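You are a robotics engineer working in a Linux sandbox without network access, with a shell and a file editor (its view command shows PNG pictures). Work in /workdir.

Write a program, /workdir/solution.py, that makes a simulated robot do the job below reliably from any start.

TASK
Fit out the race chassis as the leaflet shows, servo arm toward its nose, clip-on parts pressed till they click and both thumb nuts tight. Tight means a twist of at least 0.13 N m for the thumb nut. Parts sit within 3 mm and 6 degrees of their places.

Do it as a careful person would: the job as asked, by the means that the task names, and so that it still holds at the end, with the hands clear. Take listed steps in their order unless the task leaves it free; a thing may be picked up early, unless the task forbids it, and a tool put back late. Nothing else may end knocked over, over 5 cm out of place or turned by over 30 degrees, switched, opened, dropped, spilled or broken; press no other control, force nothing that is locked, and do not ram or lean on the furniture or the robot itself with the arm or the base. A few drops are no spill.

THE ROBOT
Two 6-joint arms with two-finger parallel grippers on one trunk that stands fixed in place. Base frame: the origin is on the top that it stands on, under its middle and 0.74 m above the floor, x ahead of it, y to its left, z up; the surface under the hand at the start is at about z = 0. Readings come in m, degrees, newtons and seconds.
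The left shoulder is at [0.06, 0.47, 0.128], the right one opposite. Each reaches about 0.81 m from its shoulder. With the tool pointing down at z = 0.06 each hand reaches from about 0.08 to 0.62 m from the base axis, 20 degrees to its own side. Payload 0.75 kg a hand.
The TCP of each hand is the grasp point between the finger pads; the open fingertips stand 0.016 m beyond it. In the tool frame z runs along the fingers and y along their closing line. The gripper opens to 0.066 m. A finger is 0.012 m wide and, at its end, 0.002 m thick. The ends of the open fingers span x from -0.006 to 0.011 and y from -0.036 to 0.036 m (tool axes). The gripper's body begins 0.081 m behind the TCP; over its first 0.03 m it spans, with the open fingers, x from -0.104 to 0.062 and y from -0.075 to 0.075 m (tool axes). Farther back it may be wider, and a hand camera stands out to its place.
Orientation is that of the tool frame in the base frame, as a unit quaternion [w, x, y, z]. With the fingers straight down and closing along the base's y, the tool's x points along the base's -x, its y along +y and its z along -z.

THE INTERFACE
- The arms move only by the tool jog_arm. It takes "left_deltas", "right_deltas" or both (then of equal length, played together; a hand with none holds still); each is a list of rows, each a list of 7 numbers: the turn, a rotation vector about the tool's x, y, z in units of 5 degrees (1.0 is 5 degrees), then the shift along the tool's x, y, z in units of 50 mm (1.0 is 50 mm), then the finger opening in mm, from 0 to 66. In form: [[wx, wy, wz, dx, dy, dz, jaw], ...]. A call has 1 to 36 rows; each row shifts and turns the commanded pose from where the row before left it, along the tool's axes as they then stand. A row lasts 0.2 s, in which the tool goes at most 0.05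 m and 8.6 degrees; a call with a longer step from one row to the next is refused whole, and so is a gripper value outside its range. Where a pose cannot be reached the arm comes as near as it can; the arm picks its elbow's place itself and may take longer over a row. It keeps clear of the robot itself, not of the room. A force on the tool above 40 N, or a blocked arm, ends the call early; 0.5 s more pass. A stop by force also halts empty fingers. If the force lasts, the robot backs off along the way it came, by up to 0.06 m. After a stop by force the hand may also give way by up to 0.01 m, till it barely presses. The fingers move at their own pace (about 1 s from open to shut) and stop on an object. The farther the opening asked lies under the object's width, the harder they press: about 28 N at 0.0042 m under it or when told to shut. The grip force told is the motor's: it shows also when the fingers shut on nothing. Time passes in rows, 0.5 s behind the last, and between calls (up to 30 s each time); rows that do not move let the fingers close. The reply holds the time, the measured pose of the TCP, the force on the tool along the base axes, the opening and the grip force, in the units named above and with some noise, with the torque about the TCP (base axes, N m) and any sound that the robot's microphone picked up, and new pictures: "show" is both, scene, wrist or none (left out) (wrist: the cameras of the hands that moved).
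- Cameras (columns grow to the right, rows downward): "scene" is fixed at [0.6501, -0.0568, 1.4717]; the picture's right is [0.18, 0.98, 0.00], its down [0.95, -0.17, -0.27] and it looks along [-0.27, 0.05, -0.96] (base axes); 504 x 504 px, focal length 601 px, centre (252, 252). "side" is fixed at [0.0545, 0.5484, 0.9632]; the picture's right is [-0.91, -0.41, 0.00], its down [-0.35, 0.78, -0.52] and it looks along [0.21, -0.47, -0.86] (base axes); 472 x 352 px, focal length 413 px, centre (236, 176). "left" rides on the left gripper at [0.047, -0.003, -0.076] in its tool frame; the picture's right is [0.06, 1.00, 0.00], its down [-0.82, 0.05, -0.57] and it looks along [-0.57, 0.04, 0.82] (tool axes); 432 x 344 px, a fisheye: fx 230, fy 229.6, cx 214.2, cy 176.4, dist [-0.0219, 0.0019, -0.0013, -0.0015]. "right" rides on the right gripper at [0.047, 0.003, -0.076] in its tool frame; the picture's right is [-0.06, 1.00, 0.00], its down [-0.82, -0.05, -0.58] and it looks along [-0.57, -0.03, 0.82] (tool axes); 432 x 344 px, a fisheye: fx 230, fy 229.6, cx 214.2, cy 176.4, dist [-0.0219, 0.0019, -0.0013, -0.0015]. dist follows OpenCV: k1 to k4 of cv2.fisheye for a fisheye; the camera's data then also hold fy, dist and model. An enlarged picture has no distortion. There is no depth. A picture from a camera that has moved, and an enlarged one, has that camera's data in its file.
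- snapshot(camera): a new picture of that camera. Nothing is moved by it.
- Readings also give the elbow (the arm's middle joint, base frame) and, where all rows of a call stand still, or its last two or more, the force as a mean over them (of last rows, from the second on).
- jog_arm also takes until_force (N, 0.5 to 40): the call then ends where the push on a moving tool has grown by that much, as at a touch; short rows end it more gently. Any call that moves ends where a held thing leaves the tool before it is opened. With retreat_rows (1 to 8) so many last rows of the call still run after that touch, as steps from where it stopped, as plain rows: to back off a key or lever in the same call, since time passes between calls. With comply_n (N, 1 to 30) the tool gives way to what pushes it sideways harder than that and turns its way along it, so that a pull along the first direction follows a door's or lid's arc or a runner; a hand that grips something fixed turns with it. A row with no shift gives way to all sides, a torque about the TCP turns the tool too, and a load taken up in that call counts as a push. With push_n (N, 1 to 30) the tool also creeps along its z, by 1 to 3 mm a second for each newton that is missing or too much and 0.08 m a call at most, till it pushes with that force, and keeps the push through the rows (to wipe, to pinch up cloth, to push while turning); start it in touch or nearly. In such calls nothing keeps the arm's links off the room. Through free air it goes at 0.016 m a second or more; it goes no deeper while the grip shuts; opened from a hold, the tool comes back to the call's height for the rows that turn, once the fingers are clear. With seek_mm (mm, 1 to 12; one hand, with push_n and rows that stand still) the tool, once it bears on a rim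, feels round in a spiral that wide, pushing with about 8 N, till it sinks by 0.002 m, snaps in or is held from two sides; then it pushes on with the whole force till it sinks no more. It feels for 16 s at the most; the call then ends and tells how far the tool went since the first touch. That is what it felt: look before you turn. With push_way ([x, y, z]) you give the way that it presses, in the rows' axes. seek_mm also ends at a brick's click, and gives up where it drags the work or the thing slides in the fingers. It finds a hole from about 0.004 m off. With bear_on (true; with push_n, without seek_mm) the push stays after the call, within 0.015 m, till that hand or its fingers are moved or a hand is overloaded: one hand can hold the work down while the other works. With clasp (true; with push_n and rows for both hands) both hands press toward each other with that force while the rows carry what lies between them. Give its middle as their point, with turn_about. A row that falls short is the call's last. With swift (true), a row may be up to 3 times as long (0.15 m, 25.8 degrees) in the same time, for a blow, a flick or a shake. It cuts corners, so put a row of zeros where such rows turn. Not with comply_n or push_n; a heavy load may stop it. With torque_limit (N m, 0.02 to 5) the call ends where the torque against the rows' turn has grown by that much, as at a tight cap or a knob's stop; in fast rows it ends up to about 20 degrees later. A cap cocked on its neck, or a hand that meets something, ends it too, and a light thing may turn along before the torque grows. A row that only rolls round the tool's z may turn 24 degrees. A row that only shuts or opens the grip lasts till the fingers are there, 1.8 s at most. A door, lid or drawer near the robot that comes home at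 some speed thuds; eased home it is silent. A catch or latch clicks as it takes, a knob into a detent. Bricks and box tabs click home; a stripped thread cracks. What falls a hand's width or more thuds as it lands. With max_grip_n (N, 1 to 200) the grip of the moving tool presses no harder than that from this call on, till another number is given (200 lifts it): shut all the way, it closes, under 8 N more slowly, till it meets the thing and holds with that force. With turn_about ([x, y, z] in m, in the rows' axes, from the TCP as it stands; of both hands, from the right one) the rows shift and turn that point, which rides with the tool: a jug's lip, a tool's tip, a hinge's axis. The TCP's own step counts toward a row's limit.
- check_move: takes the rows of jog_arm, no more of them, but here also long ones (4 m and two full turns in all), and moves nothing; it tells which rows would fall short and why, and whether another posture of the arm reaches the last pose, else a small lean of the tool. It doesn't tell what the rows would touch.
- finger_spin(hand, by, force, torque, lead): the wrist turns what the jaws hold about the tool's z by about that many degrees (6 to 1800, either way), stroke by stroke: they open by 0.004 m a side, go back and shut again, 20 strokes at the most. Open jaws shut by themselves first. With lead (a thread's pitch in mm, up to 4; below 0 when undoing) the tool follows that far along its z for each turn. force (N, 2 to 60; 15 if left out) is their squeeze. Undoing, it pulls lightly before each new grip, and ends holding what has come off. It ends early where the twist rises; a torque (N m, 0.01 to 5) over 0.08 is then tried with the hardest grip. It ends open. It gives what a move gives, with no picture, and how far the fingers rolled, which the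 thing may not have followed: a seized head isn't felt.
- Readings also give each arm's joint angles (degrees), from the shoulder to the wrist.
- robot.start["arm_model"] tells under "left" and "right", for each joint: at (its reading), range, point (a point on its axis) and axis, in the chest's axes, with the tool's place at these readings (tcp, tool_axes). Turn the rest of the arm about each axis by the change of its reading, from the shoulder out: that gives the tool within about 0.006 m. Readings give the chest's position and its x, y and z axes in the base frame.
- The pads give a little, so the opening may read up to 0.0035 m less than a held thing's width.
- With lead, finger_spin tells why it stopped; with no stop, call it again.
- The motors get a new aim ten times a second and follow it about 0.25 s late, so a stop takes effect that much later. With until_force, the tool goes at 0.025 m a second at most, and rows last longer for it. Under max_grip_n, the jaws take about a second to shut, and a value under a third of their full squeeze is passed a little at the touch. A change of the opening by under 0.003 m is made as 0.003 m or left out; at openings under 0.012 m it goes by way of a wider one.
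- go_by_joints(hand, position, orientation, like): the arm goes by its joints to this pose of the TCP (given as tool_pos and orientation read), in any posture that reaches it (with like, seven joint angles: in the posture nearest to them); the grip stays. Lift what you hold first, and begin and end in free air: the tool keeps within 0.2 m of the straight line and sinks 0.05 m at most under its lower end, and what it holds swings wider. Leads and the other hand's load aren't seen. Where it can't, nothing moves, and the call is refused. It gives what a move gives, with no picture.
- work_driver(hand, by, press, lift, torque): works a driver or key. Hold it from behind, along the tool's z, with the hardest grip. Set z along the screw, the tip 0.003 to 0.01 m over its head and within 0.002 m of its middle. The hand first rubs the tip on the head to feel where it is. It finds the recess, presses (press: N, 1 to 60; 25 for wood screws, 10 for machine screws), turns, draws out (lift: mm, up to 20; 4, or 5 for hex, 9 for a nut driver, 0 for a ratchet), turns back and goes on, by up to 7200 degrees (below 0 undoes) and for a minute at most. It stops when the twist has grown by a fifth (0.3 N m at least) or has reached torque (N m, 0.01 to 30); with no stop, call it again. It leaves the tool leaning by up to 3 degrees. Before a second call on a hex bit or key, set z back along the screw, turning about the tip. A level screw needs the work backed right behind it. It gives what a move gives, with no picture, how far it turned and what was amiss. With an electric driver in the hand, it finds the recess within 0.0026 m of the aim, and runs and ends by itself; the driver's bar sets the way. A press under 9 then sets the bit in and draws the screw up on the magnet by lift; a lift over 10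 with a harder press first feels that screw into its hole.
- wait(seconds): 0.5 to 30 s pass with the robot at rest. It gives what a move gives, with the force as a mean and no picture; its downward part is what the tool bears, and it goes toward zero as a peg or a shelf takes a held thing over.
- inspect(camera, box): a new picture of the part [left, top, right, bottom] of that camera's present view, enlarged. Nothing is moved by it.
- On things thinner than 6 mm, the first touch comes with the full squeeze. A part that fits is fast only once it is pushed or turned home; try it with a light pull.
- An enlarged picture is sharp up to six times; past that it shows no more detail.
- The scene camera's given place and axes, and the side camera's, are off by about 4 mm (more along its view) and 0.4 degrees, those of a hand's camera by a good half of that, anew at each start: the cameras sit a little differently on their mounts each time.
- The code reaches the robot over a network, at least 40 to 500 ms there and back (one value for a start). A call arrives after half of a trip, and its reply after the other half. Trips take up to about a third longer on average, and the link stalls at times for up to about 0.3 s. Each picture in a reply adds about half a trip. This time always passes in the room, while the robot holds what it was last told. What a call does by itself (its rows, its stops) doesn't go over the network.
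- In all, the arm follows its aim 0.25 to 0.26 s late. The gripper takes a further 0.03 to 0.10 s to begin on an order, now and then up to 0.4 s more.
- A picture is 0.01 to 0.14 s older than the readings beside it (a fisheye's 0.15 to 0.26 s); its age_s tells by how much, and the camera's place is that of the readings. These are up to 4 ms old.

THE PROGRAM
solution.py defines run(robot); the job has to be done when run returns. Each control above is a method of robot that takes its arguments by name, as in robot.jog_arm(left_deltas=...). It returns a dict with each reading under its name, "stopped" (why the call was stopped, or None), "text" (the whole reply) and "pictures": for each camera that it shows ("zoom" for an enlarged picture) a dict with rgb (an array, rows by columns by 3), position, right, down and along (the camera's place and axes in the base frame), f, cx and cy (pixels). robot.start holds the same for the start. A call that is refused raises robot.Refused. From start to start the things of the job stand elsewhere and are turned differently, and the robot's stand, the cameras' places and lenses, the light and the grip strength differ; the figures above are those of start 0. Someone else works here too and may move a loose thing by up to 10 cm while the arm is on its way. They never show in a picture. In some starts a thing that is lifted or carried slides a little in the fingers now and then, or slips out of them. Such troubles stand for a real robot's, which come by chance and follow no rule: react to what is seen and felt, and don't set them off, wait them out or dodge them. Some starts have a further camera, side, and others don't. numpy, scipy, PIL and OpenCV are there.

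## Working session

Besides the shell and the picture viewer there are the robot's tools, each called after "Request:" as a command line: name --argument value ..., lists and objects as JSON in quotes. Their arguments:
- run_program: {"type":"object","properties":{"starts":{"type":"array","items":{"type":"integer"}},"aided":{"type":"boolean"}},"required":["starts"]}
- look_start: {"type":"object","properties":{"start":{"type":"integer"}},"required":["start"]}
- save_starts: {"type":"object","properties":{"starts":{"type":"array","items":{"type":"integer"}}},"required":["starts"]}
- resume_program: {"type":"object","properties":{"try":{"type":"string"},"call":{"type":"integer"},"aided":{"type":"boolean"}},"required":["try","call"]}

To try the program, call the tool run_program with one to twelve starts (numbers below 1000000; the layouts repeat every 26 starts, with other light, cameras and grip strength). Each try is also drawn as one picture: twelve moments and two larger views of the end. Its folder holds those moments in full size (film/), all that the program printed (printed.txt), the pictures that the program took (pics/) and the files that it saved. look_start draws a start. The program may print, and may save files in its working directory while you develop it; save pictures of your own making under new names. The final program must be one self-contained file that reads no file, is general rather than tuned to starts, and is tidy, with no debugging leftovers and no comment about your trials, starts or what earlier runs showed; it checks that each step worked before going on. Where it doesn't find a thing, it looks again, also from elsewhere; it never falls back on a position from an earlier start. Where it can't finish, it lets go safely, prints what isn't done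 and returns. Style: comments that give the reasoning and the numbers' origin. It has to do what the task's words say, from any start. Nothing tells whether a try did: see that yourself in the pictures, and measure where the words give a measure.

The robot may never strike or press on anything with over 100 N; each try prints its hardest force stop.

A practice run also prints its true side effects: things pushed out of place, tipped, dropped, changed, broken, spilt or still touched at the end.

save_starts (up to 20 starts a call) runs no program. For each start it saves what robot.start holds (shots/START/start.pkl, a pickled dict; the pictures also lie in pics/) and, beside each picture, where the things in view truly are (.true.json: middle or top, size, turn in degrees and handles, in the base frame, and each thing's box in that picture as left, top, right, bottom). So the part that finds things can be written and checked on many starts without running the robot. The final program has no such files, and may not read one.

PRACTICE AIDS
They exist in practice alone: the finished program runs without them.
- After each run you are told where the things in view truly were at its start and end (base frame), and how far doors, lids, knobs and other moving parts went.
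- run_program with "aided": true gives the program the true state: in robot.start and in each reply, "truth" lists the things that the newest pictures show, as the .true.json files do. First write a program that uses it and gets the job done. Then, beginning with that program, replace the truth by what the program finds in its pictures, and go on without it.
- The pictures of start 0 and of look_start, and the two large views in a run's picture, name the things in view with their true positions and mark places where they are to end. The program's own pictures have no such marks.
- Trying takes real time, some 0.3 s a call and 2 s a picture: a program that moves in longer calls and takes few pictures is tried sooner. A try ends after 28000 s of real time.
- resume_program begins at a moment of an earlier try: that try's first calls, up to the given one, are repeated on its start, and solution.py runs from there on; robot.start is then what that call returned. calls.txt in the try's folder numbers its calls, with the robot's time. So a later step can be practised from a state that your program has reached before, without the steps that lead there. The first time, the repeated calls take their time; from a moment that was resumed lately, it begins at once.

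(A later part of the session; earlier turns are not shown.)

Request:
run_program --starts '[18,28]'

```text
start 18: the program ran to its end; ended at 2257 s after 1052 calls; force stops 0; side effects: none; picture: runs/027_start18/film.png
truly, at the start (base frame, m): steering servo middle [0.209, 0.362, 0.028], turned 81.0 degrees; radio receiver middle [0.209, 0.317, 0.014], turned -86.0 degrees; speed controller middle [0.336, 0.262, 0.017], turned -178.0 degrees; brushless motor middle [0.188, -0.375, 0.024], turned -90.0 degrees; race battery middle [0.202, -0.31, 0.019], turned -101.0 degrees; battery brace middle [0.449, -0.36, 0.014], turned 83.0 degrees; buggy wing middle [0.365, -0.292, 0.02], turned -90.0 degrees; servo arm middle [0.285, 0.266, 0.013], turned -151.0 degrees; receiver cover middle [0.288, 0.378, 0.016], turned 101.0 degrees; cooling fan middle [0.359, 0.371, 0.012], turned -161.0 degrees; heat sink middle [0.261, -0.422, 0.019], turned -123.0 degrees; thumb nut middle [0.461, 0.235, 0.013], turned 97.0 degrees; thumb nut middle [0.436, 0.32, 0.013], turned -119.0 degrees; wing clamp middle [0.22, 0.265, 0.013], turned 52.0 degrees; race chassis middle [0.325, -0.015, 0.052], turned -90.0 degrees; set-up jig middle [0.325, -0.004, 0.007], turned -90.0 degrees
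truly, at the end (base frame, m): steering servo middle [0.326, 0.1, 0.05], turned -90.0 degrees; radio receiver middle [0.297, 0.056, 0.036], turned -90.0 degrees; speed controller middle [0.355, 0.056, 0.039], turned 90.0 degrees; brushless motor middle [0.319, -0.074, 0.046], turned -90.0 degrees; race battery middle [0.325, -0.012, 0.041], turned -90.0 degrees; battery brace middle [0.325, -0.012, 0.06], turned -89.0 degrees; buggy wing middle [0.324, -0.2, 0.101], turned -90.0 degrees; servo arm middle [0.336, 0.108, 0.074], turned -90.0 degrees; receiver cover middle [0.297, 0.057, 0.039], turned 90.0 degrees; cooling fan middle [0.355, 0.056, 0.053], turned 90.0 degrees; heat sink middle [0.325, -0.074, 0.055], turned 90.0 degrees; thumb nut middle [0.266, -0.011, 0.063], turned 55.0 degrees; thumb nut middle [0.386, -0.012, 0.063], turned -93.0 degrees; wing clamp middle [0.325, -0.188, 0.097], turned 90.0 degrees; sensor plug middle [0.234, 0.485, 0.006], turned 90.0 degrees; sensor plug middle [0.234, 0.527, 0.006], turned 90.0 degrees
 0.75 [ 0.46 -0.3  -0.44  1.63 -2.05 -0.56]
[966] at grasp [-0.24 -0.11  0.25  0.23  0.08  0.16]
[967] width 1.8 2.6 32.8
[969] in hand 0.69 [ 0.87 -0.43 -0.01 -0.41 -0.28 -0.2 ]  1.8
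[973] in hand 0.74 [-0.19 -0.1   0.08 -0.01 -0.03 -0.11]  1.8
[974] chassis 0.51 522 [ 0.19 -0.01 -0.26 -0.1   0.61  0.74]
[980] over seat [ 0.16 -0.09  0.13  0.09  0.29 17.34]
[981] in hand 0.74 [ 0.11  0.01 -0.02  0.   -0.02  0.  ]  1.8
[982] chassis 0.54 500 [-0.   -0.    0.05 -0.08 -0.59 -0.27]
[983] over seat [ 0.03  0.02 -0.23 -0.28  0.13 13.46]
[984] pressed 2 [ 0.2  -0.19  0.07 -0.26  0.3   0.76] [3.2 3.5 9.7] 
[985] pressed 4 [ 0.15 -0.19  0.19 -0.35  0.17  0.61] [2.5 3.5 9.5] 
[986] in hand 0.75 [-1.44  0.09  0.14  0.02  0.08 -0.18]  1.8
[987] chassis 0.58 385 [ 0.18 -0.1   0.06 -0.06  0.06 -0.01]
[987] seated 0.35 0.81 1.41
[991] chassis 0.5 573 [-0.24  0.14 -0.12 -0.3   0.11 -0.23]
[991] after 0.81
[991] sits 0.81 0.88 0.26
[991] plan clamp left stage 0 4.17 lean 0.0 pad [0. 0. 7.] w 52.0 ground -1.18 tilts 0.16 0.0
[996] hover 0.89 [-0.04 -0.17 -0.01 -0.39  0.55 -0.05]
[1001] at grasp [ 0.13  0.14 -0.18  0.23  0.24  0.36]
[1002] width 51.2 52.0 32.6
[1004] in hand 0.86 [ 0.12 -0.3  -0.03  0.2  -0.   -0.17]  51.2
[1008] in hand 0.85 [ 0.09  1.43  0.12 -0.12  0.03  0.17]  51.2
[1010] set down [ 0.12  0.07 -0.11  1.32  0.8  -1.99]
[1013] plan clamp right seat 0.17 lean -5.0 pad [0. 0. 7.] w 52.0 ground -2.05 tilts 4.94 4.96
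[1022] identify ['clamp'] clamp 0.86 [125.96   0.2    4.72] 0.42
[1022]    way 0.86 False 0.42 89.83
[1022] plan clamp right seat 0.17 lean -5.0 pad [0. 0. 7.] w 52.0 ground -2.39 tilts 5.42 4.96
[1026] hover 0.87 [-0.14 -0.38  0.04  0.05 -0.97  0.19]
[1031] at grasp [ 0.08  0.03 -0.06  0.12  0.22 -0.41]
[1032] width 51.2 52.0 32.9
[1034] in hand 0.86 [ 0.    1.35  0.24 -0.43 -0.11  0.19]  51.2
[1038] in hand 0.87 [-0.08 -1.47  0.    0.22 -0.13 -0.31]  51.2
[1039] chassis 0.59 195 [-0.04 -0.02  0.13  0.72  0.34 -0.4 ]
[1041] over seat [ 0.03 -0.05 -0.05 -0.2   0.25 14.64]
[1042] in hand 0.86 [ 0.   -0.05 -0.01  0.03 -0.   -0.06]  51.2
[1043] chassis 0.57 196 [-0.01  0.01 -0.09 -0.48  0.17 -0.27]
[1044] over seat [ 0.02  0.02  0.01  0.09 -0.29 10.88]
[1045] pressed 2 [-0.    0.07  0.05  0.2  -0.09  1.38] [ 1.4  0.4 12. ] 
[1046] pressed 6 [-0.   -0.09  0.08  0.36 -0.4   0.47] [ 3.2  3.4 18.2] snap
[1050] chassis 0.57 196 [ 0.03 -0.01 -0.01  0.02  0.05 -0.08]
[1050] after 0.9
[1050] sits 0.49 0.06 1.13
The chassis is fitted out.
cpu 118 calls 1053

start 28: the program ran to its end; ended at 1251 s after 545 calls; force stops 0; side effects: none; picture: runs/027_start28/film.png
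truly, at the start (base frame, m): steering servo middle [0.231, 0.255, 0.028], turned -95.0 degrees; radio receiver middle [0.231, 0.213, 0.012], turned -167.0 degrees; speed controller middle [0.383, 0.245, 0.017], turned 162.0 degrees; brushless motor middle [0.212, -0.372, 0.024], turned -89.0 degrees; race battery middle [0.246, -0.269, 0.019], turned -92.0 degrees; battery brace middle [0.353, -0.401, 0.014], turned -163.0 degrees; buggy wing middle [0.387, -0.287, 0.02], turned -89.0 degrees; servo arm middle [0.485, 0.255, 0.006], turned -90.0 degrees; receiver cover middle [0.299, 0.384, 0.015], turned -129.0 degrees; cooling fan middle [0.366, 0.322, 0.012], turned -95.0 degrees; heat sink middle [0.413, -0.413, 0.019], turned -107.0 degrees; thumb nut middle [0.418, 0.315, 0.013], turned 13.0 degrees; thumb nut middle [0.327, 0.247, 0.013], turned 90.0 degrees; wing clamp middle [0.468, 0.334, 0.013], turned -148.0 degrees; race chassis middle [0.325, -0.015, 0.052], turned -90.0 degrees; set-up jig middle [0.325, -0.004, 0.007], turned -90.0 degrees
truly, at the end (base frame, m): steering servo middle [0.325, 0.098, 0.05], turned -90.0 degrees; radio receiver middle [0.296, 0.054, 0.036], turned -90.0 degrees; speed controller middle [0.354, 0.054, 0.039], turned 90.0 degrees; brushless motor middle [0.212, -0.372, 0.024], turned -89.0 degrees; race battery middle [0.246, -0.269, 0.019], turned -92.0 degrees; battery brace middle [0.353, -0.401, 0.014], turned -163.0 degrees; buggy wing middle [0.387, -0.287, 0.02], turned -89.0 degrees; servo arm middle [0.477, 0.266, 0.009], turned -29.0 degrees; receiver cover middle [0.296, 0.054, 0.039], turned 90.0 degrees; cooling fan middle [0.354, 0.054, 0.053], turned 0.0 degrees; heat sink middle [0.413, -0.413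, 0.019], turned -107.0 degrees; thumb nut middle [0.418, 0.315, 0.013], turned 12.0 degrees; thumb nut middle [0.327, 0.247, 0.013], turned 90.0 degrees; wing clamp middle [0.468, 0.334, 0.013], turned -148.0 degrees; sensor plug middle [0.234, 0.485, 0.006], turned 90.0 degrees; sensor plug middle [0.234, 0.527, 0.006], turned 90.0 degrees
 way to take it; trying again
[425] spot red [472.05 266.08  15.  ] 314 True 0.19
[430] identify ['servo arm'] servo arm 0.72 [470.88 266.81  11.03] 89.99
[430]    way 0.72 False 89.99 55.92
servo arm: there is no way to take it; trying again
[436] spot red [472.   266.12  15.  ] 310 True 0.2
[441] identify ['servo arm'] servo arm 0.72 [470.78 266.91  10.88] 89.98
[441]    way 0.72 False 89.98 55.99
servo arm: there is no way to take it; trying again
[447] spot red [472.38 266.35  15.  ] 313 True 0.19
[452] identify ['servo arm'] servo arm 0.72 [470.66 266.82  10.74] 89.93
[452]    way 0.72 False 89.93 55.99
servo arm: there is no way to take it; trying again
[458] spot red [471.84 266.58  15.  ] 310 True 0.2
[463] identify ['servo arm'] servo arm 0.71 [470.8  266.74  10.93] 90.05
[463]    way 0.71 False 90.05 55.87
servo arm: there is no way to take it; trying again
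[469] spot red [472.06 266.28  15.  ] 314 True 0.19
[474] identify ['servo arm'] servo arm 0.71 [471.19 266.78  10.96] 89.92
[474]    way 0.71 False 89.92 55.57
servo arm: there is no way to take it; trying again
[480] spot red [472.33 265.95  15.  ] 306 True 0.22
[485] identify ['servo arm'] servo arm 0.72 [470.84 266.98  10.79] 89.98
[485]    way 0.72 False 89.98 56.03
servo arm: there is no way to take it; trying again
[491] spot red [472.96 265.64  15.  ] 301 True 0.23
[496] identify ['servo arm'] servo arm 0.72 [470.78 266.84  11.  ] 89.95
[496]    way 0.72 False 89.96 56.0
servo arm: there is no way to take it; trying again
[502] spot red [471.98 266.17  15.  ] 311 True 0.2
[507] identify ['servo arm'] servo arm 0.71 [470.83 266.88  10.93] 89.95
[507]    way 0.71 False 89.96 56.06
servo arm: there is no way to take it; trying again
[513] spot red [472.74 266.17  15.  ] 310 True 0.2
[518] identify ['servo arm'] servo arm 0.72 [470.79 266.95  11.1 ] 89.93
[518]    way 0.72 False 89.93 55.97
servo arm: there is no way to take it; trying again
[524] spot red [472.22 266.    15.  ] 313 True 0.2
[529] identify ['servo arm'] servo arm 0.72 [470.83 266.93  11.08] 89.99
[529]    way 0.72 False 89.99 55.94
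servo arm: there is no way to take it; trying again
[535] spot red [472.47 266.08  15.  ] 311 True 0.2
[540] identify ['servo arm'] servo arm 0.72 [470.81 266.85  10.83] 89.93
[540]    way 0.72 False 89.94 55.95
servo arm: there is no way to take it; trying again
Not done: the servo arm won't go on; not fitted: servo arm, motor, heat sink, battery, brace, nut, nut, wing, clamp
cpu 194 calls 546
```

View /workdir/runs/027_start18/film.png

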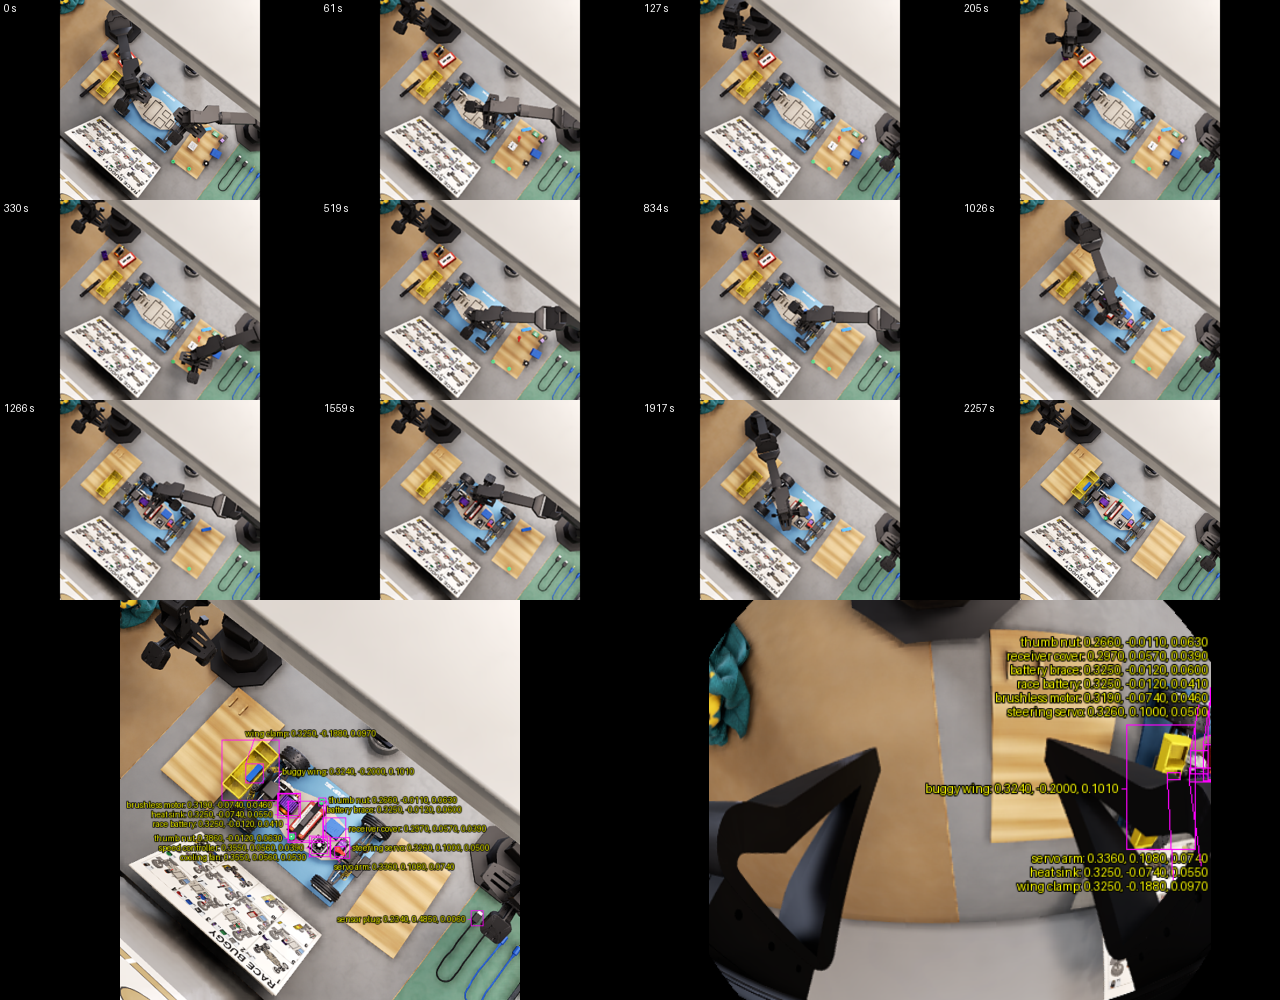

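```bash
cd /workdir; grep -v "over seat\|pressed\|chassis 0\|in hand\|hover\|at grasp\|width\| cal \|   way" runs/027_start18/printed.txt | cut -c1-210 | head -120
```

```text
[5] overview left 0.68 [320.75 -12.71  28.59]
[24] overview right 0.71 [339.5  -22.81  23.85]
[42] board 0.82 1 [ -0.17  -0.17   0.2  -24.39   2.24  -1.14]
[45] board 0.85 0 [  0.03   0.04   3.67 -12.87  -6.04  -0.21]
[62] spot red [ 202.08 -306.62   15.  ] 4945 True 0.03
[67] identify ['battery'] battery 0.82 [ 202.94 -307.88   16.03] 0.79
[67] spot purple [ 264.72 -419.48   15.  ] 1625 True 0.08
[74] identify ['heat sink'] heat sink 0.78 [ 261.69 -419.87   18.36] 8.53
[74] spot red [282.86 267.07  15.  ] 381 True 0.25
[81] identify ['servo arm'] servo arm 0.71 [285.54 267.96  12.25] 1.16
[81] spot green [461.73 235.91  15.  ] 294 True 0.02
[89] identify ['nut'] nut 0.56 [461.29 236.45  13.65] 0.92
[89] spot green [210.1  316.97  15.  ] 786 True 0.04
[95] identify ['receiver'] receiver 0.76 [209.98 318.87  13.39] 0.12
[95] spot blue [220.99 266.04  15.  ] 839 True 0.05
[101] identify ['clamp'] clamp 0.88 [221.   266.36  11.84] 0.16
[101] spot blue [289.32 379.49  15.  ] 2287 True 0.09
[107] identify ['cover'] cover 0.79 [288.23 379.66  16.2 ] 11.28
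[107] spot green [436.92 320.82  15.  ] 275 True 0.09
[113] identify ['nut'] nut 0.55 [436.66 321.97  13.35] 0.92
[113] spot grey [356.07 374.48  15.  ] 1759 True 0.3
[119] identify ['servo', 'fan', 'speed controller', 'motor'] fan 0.85 [359.55 371.93  11.6 ] 0.12
[119] spot grey [213.17 361.74  15.  ] 2276 True 0.31
[125] identify ['speed controller', 'servo', 'motor', 'brace'] servo 0.69 [209.79 363.53  27.21] 0.82
[125] spot grey [338.09 262.45  15.  ] 2127 True 0.38
[131] identify ['speed controller', 'motor', 'brace'] speed controller 0.78 [336.53 263.47  16.9 ] 0.27
[131] spot grey [ 450.1  -360.11   15.  ] 4038 True 0.56
[138] identify ['brace', 'motor'] brace 0.79 [ 449.74 -357.52   15.19] 0.71
[138] spot grey [ 194.28 -376.42   15.  ] 3194 True 0.36
[144] identify ['motor'] motor 0.81 [ 188.92 -372.16   20.8 ] 1.28
[144] spot yellow [ 372.08 -290.02   15.  ] 4896 True 0.55
[150] identify ['wing'] wing 0.77 [ 364.81 -289.31   21.67] 0.17
[150] plan speed controller left seat 0.3 lean 0.0 pad [ 0.  0. 12.] w 40.0 ground 0.14 tilts 0.26 0.35
[181] seated 0.56 -0.01 2.22
[185] after 0.77
[185] sits 0.15 0.27 9.7
[193] identify ['speed controller'] speed controller 0.78 [355.35  55.76  38.8 ] 1.04
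[193] sits 0.89 -0.52 1.03
[193] plan receiver left seat 0.68 lean 0.0 pad [ 0.   0.  11.5] w 24.0 ground -0.63 tilts 0.1 0.34
[221] seated 0.14 -0.18 0.94
[225] after 0.79
[225] sits 0.03 -0.05 0.38
[225] plan servo left seat 0.4 lean 0.0 pad [ 0.  0. 27.] w 20.0 ground -1.07 tilts 0.83 0.24
[250] seated 0.51 -1.58 0.28
[254] after 0.59
[254] sits 2.1 0.4 5.41
[262] identify ['servo'] servo 0.67 [325.89  99.21  48.7 ] 0.33
[262] sits 1.41 -1.43 0.72
[262] plan fan left seat 0.43 lean 0.0 pad [0.  0.  9.5] w 30.0 ground 0.12 tilts 0.1 0.22
[294] after 0.8
[294] sits 0.19 0.76 0.83
[294] plan cover left seat 0.1 lean 5.0 pad [ 0.  0. 11.] w 37.7 ground 1.09 tilts 6.34 4.86
[325] after 0.89
[325] sits 0.18 0.15 0.47
[325] plan servo arm left seat 0.2 lean 0.0 pad [0.  0.  6.5] w 16.0 ground -0.33 tilts 1.18 0.32
[355] after 0.72
[355] sits 0.19 -0.05 1.3
[355] plan motor right seat 1.59 lean 5.0 pad [ 0.   0.  17.5] w 36.0 ground -3.0 tilts 4.96 4.75
[393] seated 0.94 0.32 0.35
[397] after 0.83
[397] sits 0.17 -1.77 0.65
[397] plan heat sink right seat 0.49 lean 0.0 pad [ 0.  0. 25.] w 44.0 ground -0.81 tilts 8.53 0.41
[430] after 0.66
[430] sits 0.38 0.14 0.59
[430] plan battery right seat 1.9 lean 0.0 pad [ 0.   0.  21.5] w 47.0 ground -2.7 tilts 0.78 0.27
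[456] seated 0.29 -1.19 0.45
[460] after 0.84
[460] sits 0.29 -0.89 1.18
[460] plan brace right seat 0.0 lean 0.0 pad [0.  0.  9.5] w 13.5 ground 1.22 tilts 0.73 0.22
[488] seated 0.76 0.59 0.46
[492] after 0.84
[492] sits 0.91 0.21 5.02
[498] identify ['brace'] brace 0.83 [325.37 -11.55  60.43] 0.52
[498] sits 0.7 -0.12 0.91
[498] plan nut left seat 0.01 lean 0.0 pad [0. 0. 7.] w 18.6 ground 1.04 tilts 0.92 0.31
[536] seated 0.32 5.46 0.06
[547] nut 0.61 [ 0.04  0.   -0.68  0.16 -0.5   5.58]
[568] stroke 0.03 [-0.03  0.02  0.01  0.04  0.02  0.02  0.   -0.01  0.01  0.01  0.05 -0.03  0.02  0.03] 17.4 
[574] nut 0.57 [-0.03  0.02 10.59  0.45 -0.83  4.58]
[592] stroke 0.03 [ 0.05 -0.04  0.   -0.05  0.03 -0.01 -0.01 -0.01 -0.01 -0.02 -0.03 -0.02  0.02 -0.05] 17.8 
[598] nut 0.61 [-0.02 -0.02  7.96 -0.39  0.34  3.62]
[615] stroke 0.03 [ 0.04  0.03 -0.01 -0.03  0.02  0.01 -0.04  0.01 -0.03  0.01 -0.   -0.02  0.05  0.04] 17.4 
[621] nut 0.62 [-0.01  0.01  5.79  0.02  0.15  3.07]
[640] stroke 0.03 [ 0.    0.01  0.   -0.    0.01  0.03 -0.03  0.02  0.03  0.02  0.04 -0.01 -0.03 -0.01] 17.6 
[646] nut 0.61 [ 0.02  0.    0.39 -0.36  0.4   2.37]
[663] stroke 0.03 [-0.03  0.01  0.01 -0.01  0.02  0.01  0.01  0.01 -0.01  0.02  0.01  0.   -0.02  0.02] 17.6 
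[669] nut 0.58 [ 0.04  0.03 -1.55 -0.24  0.42  1.92]
[687] stroke 0.03 [-0.02 -0.01  0.04  0.05  0.05 -0.01  0.04  0.02  0.01  0.03  0.04 -0.02  0.04 -0.03] 17.4 
[693] nut 0.57 [-0.02  0.09 12.82 -0.24  1.24  0.82]
[708] stroke 0.03 [ 0.    0.05  0.    0.02  0.01  0.04 -0.03 -0.02 -0.01 -0.01  0.07  0.15  0.2 ] 17.8 
[711] plan nut left seat 0.17 lean -5.0 pad [0. 0. 7.] w 18.6 ground 0.76 tilts 4.3 5.09
[740] seated 0.57 9.94 0.26
[753] seated 0.61 9.34 0.47
[764] seated 0.09 5.34 0.2
[776] nut 0.56 [ 0.05 -0.   -6.69 -0.15  1.1   6.5 ]
[800] stroke -0.01 [0.09 0.07 0.02 0.08 0.05 0.07 0.08 0.06 0.08 0.05 0.03 0.   0.04 0.05 0.1  0.04 0.05 0.04 0.06] 17.4 
[806] nut 0.51 [ 0.04 -0.01 -4.62  0.41  1.4   5.14]
[828] stroke -0.01 [0.05 0.05 0.03 0.03 0.05 0.02 0.06 0.05 0.07 0.07 0.07 0.03 0.04 0.03 0.03 0.06 0.1 ] 17.4 
[834] nut 0.55 [-0.09 -0.03  7.78  0.55  1.37  4.46]
[850] stroke -0.0 [0.06 0.02 0.04 0.07 0.03 0.04 0.04 0.05 0.05 0.05 0.05 0.03 0.05 0.04 0.07] 17.6 
[856] nut 0.52 [-0.04 -0.03  1.25  0.61  1.53  3.85]
[875] stroke 0.0 [ 0.04  0.01  0.04  0.01  0.02 -0.    0.04  0.04  0.02  0.    0.03  0.    0.04 -0.  ] 17.6 
[881] nut 0.53 [-0.03 -0.01  2.96  0.66  0.7   3.17]
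[902] stroke -0.0 [0.05 0.08 0.03 0.01 0.08 0.06 0.04 0.04 0.05 0.04 0.05 0.07 0.05 0.06 0.05 0.05] 17.4 
[908] nut 0.53 [ 0.03 -0.04 -4.11  0.65  0.89  2.3 ]
[926] stroke 0.0 [0.05 0.05 0.07 0.05 0.04 0.05 0.06 0.05 0.01 0.04 0.03 0.02 0.06 0.03 0.05] 17.8 
[932] nut 0.53 [ 0.02 -0.04 -7.29  0.67  1.01  1.77]
[954] stroke 0.0 [0.03 0.04 0.04 0.04 0.05 0.09 0.07 0.04 0.02 0.06 0.01 0.02 0.07 0.08 0.1  0.06 0.25] 17.4 
[957] plan wing right seat 0.0 lean 0.0 pad [  0.  -39.3  18. ] w 2.6 ground 2.12 tilts 0.16 0.44
[987] seated 0.35 0.81 1.41
[991] after 0.81
[991] sits 0.81 0.88 0.26
[991] plan clamp left stage 0 4.17 lean 0.0 pad [0. 0. 7.] w 52.0 ground -1.18 tilts 0.16 0.0
[1010] set down [ 0.12  0.07 -0.11  1.32  0.8  -1.99]
[1013] plan clamp right seat 0.17 lean -5.0 pad [0. 0. 7.] w 52.0 ground -2.05 tilts 4.94 4.96
[1022] identify ['clamp'] clamp 0.86 [125.96   0.2    4.72] 0.42
[1022] plan clamp right seat 0.17 lean -5.0 pad [0. 0. 7.] w 52.0 ground -2.39 tilts 5.42 4.96
[1050] after 0.9
[1050] sits 0.49 0.06 1.13
The chassis is fitted out.
```

```bash
cd /workdir; ls; wc -l src/*.py
```

```text
armfit.py
base0.py
build.py
ch0.pkl
ch1.pkl
ch2.pkl
data.py
dev.py
fit_chassis.py
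fit_parts.py
p1.py
parts0.pkl
pics
plot.py
rec.py
replay.py
runs
shots
showlog.py
solution.py
src
start0
sv.py
t1.py
t10.py
t11.py
t12.py
t13.py
t14.py
t15.py
t16.py
t17.py
t18.py
t19.py
t2.py
t20.py
t21.py
t22.py
t23.py
t24.py
t3.py
t4.py
t5.py
t6.py
t7.py
t8.py
t9.py
tools.py
wing.pkl
x1.py
x2.py
x3.py
x4.py
x5.py
x6.py
x7.py
    73 src/a_geometry.py
   155 src/b_shapes.py
   185 src/c_models.py
   246 src/d_vision.py
   122 src/e_spotting.py
   304 src/f_arm.py
    45 src/g_calibration.py
   133 src/h_parts.py
   130 src/i_planning.py
   293 src/j_bench.py
   390 src/k_job.py
  2076 total
```

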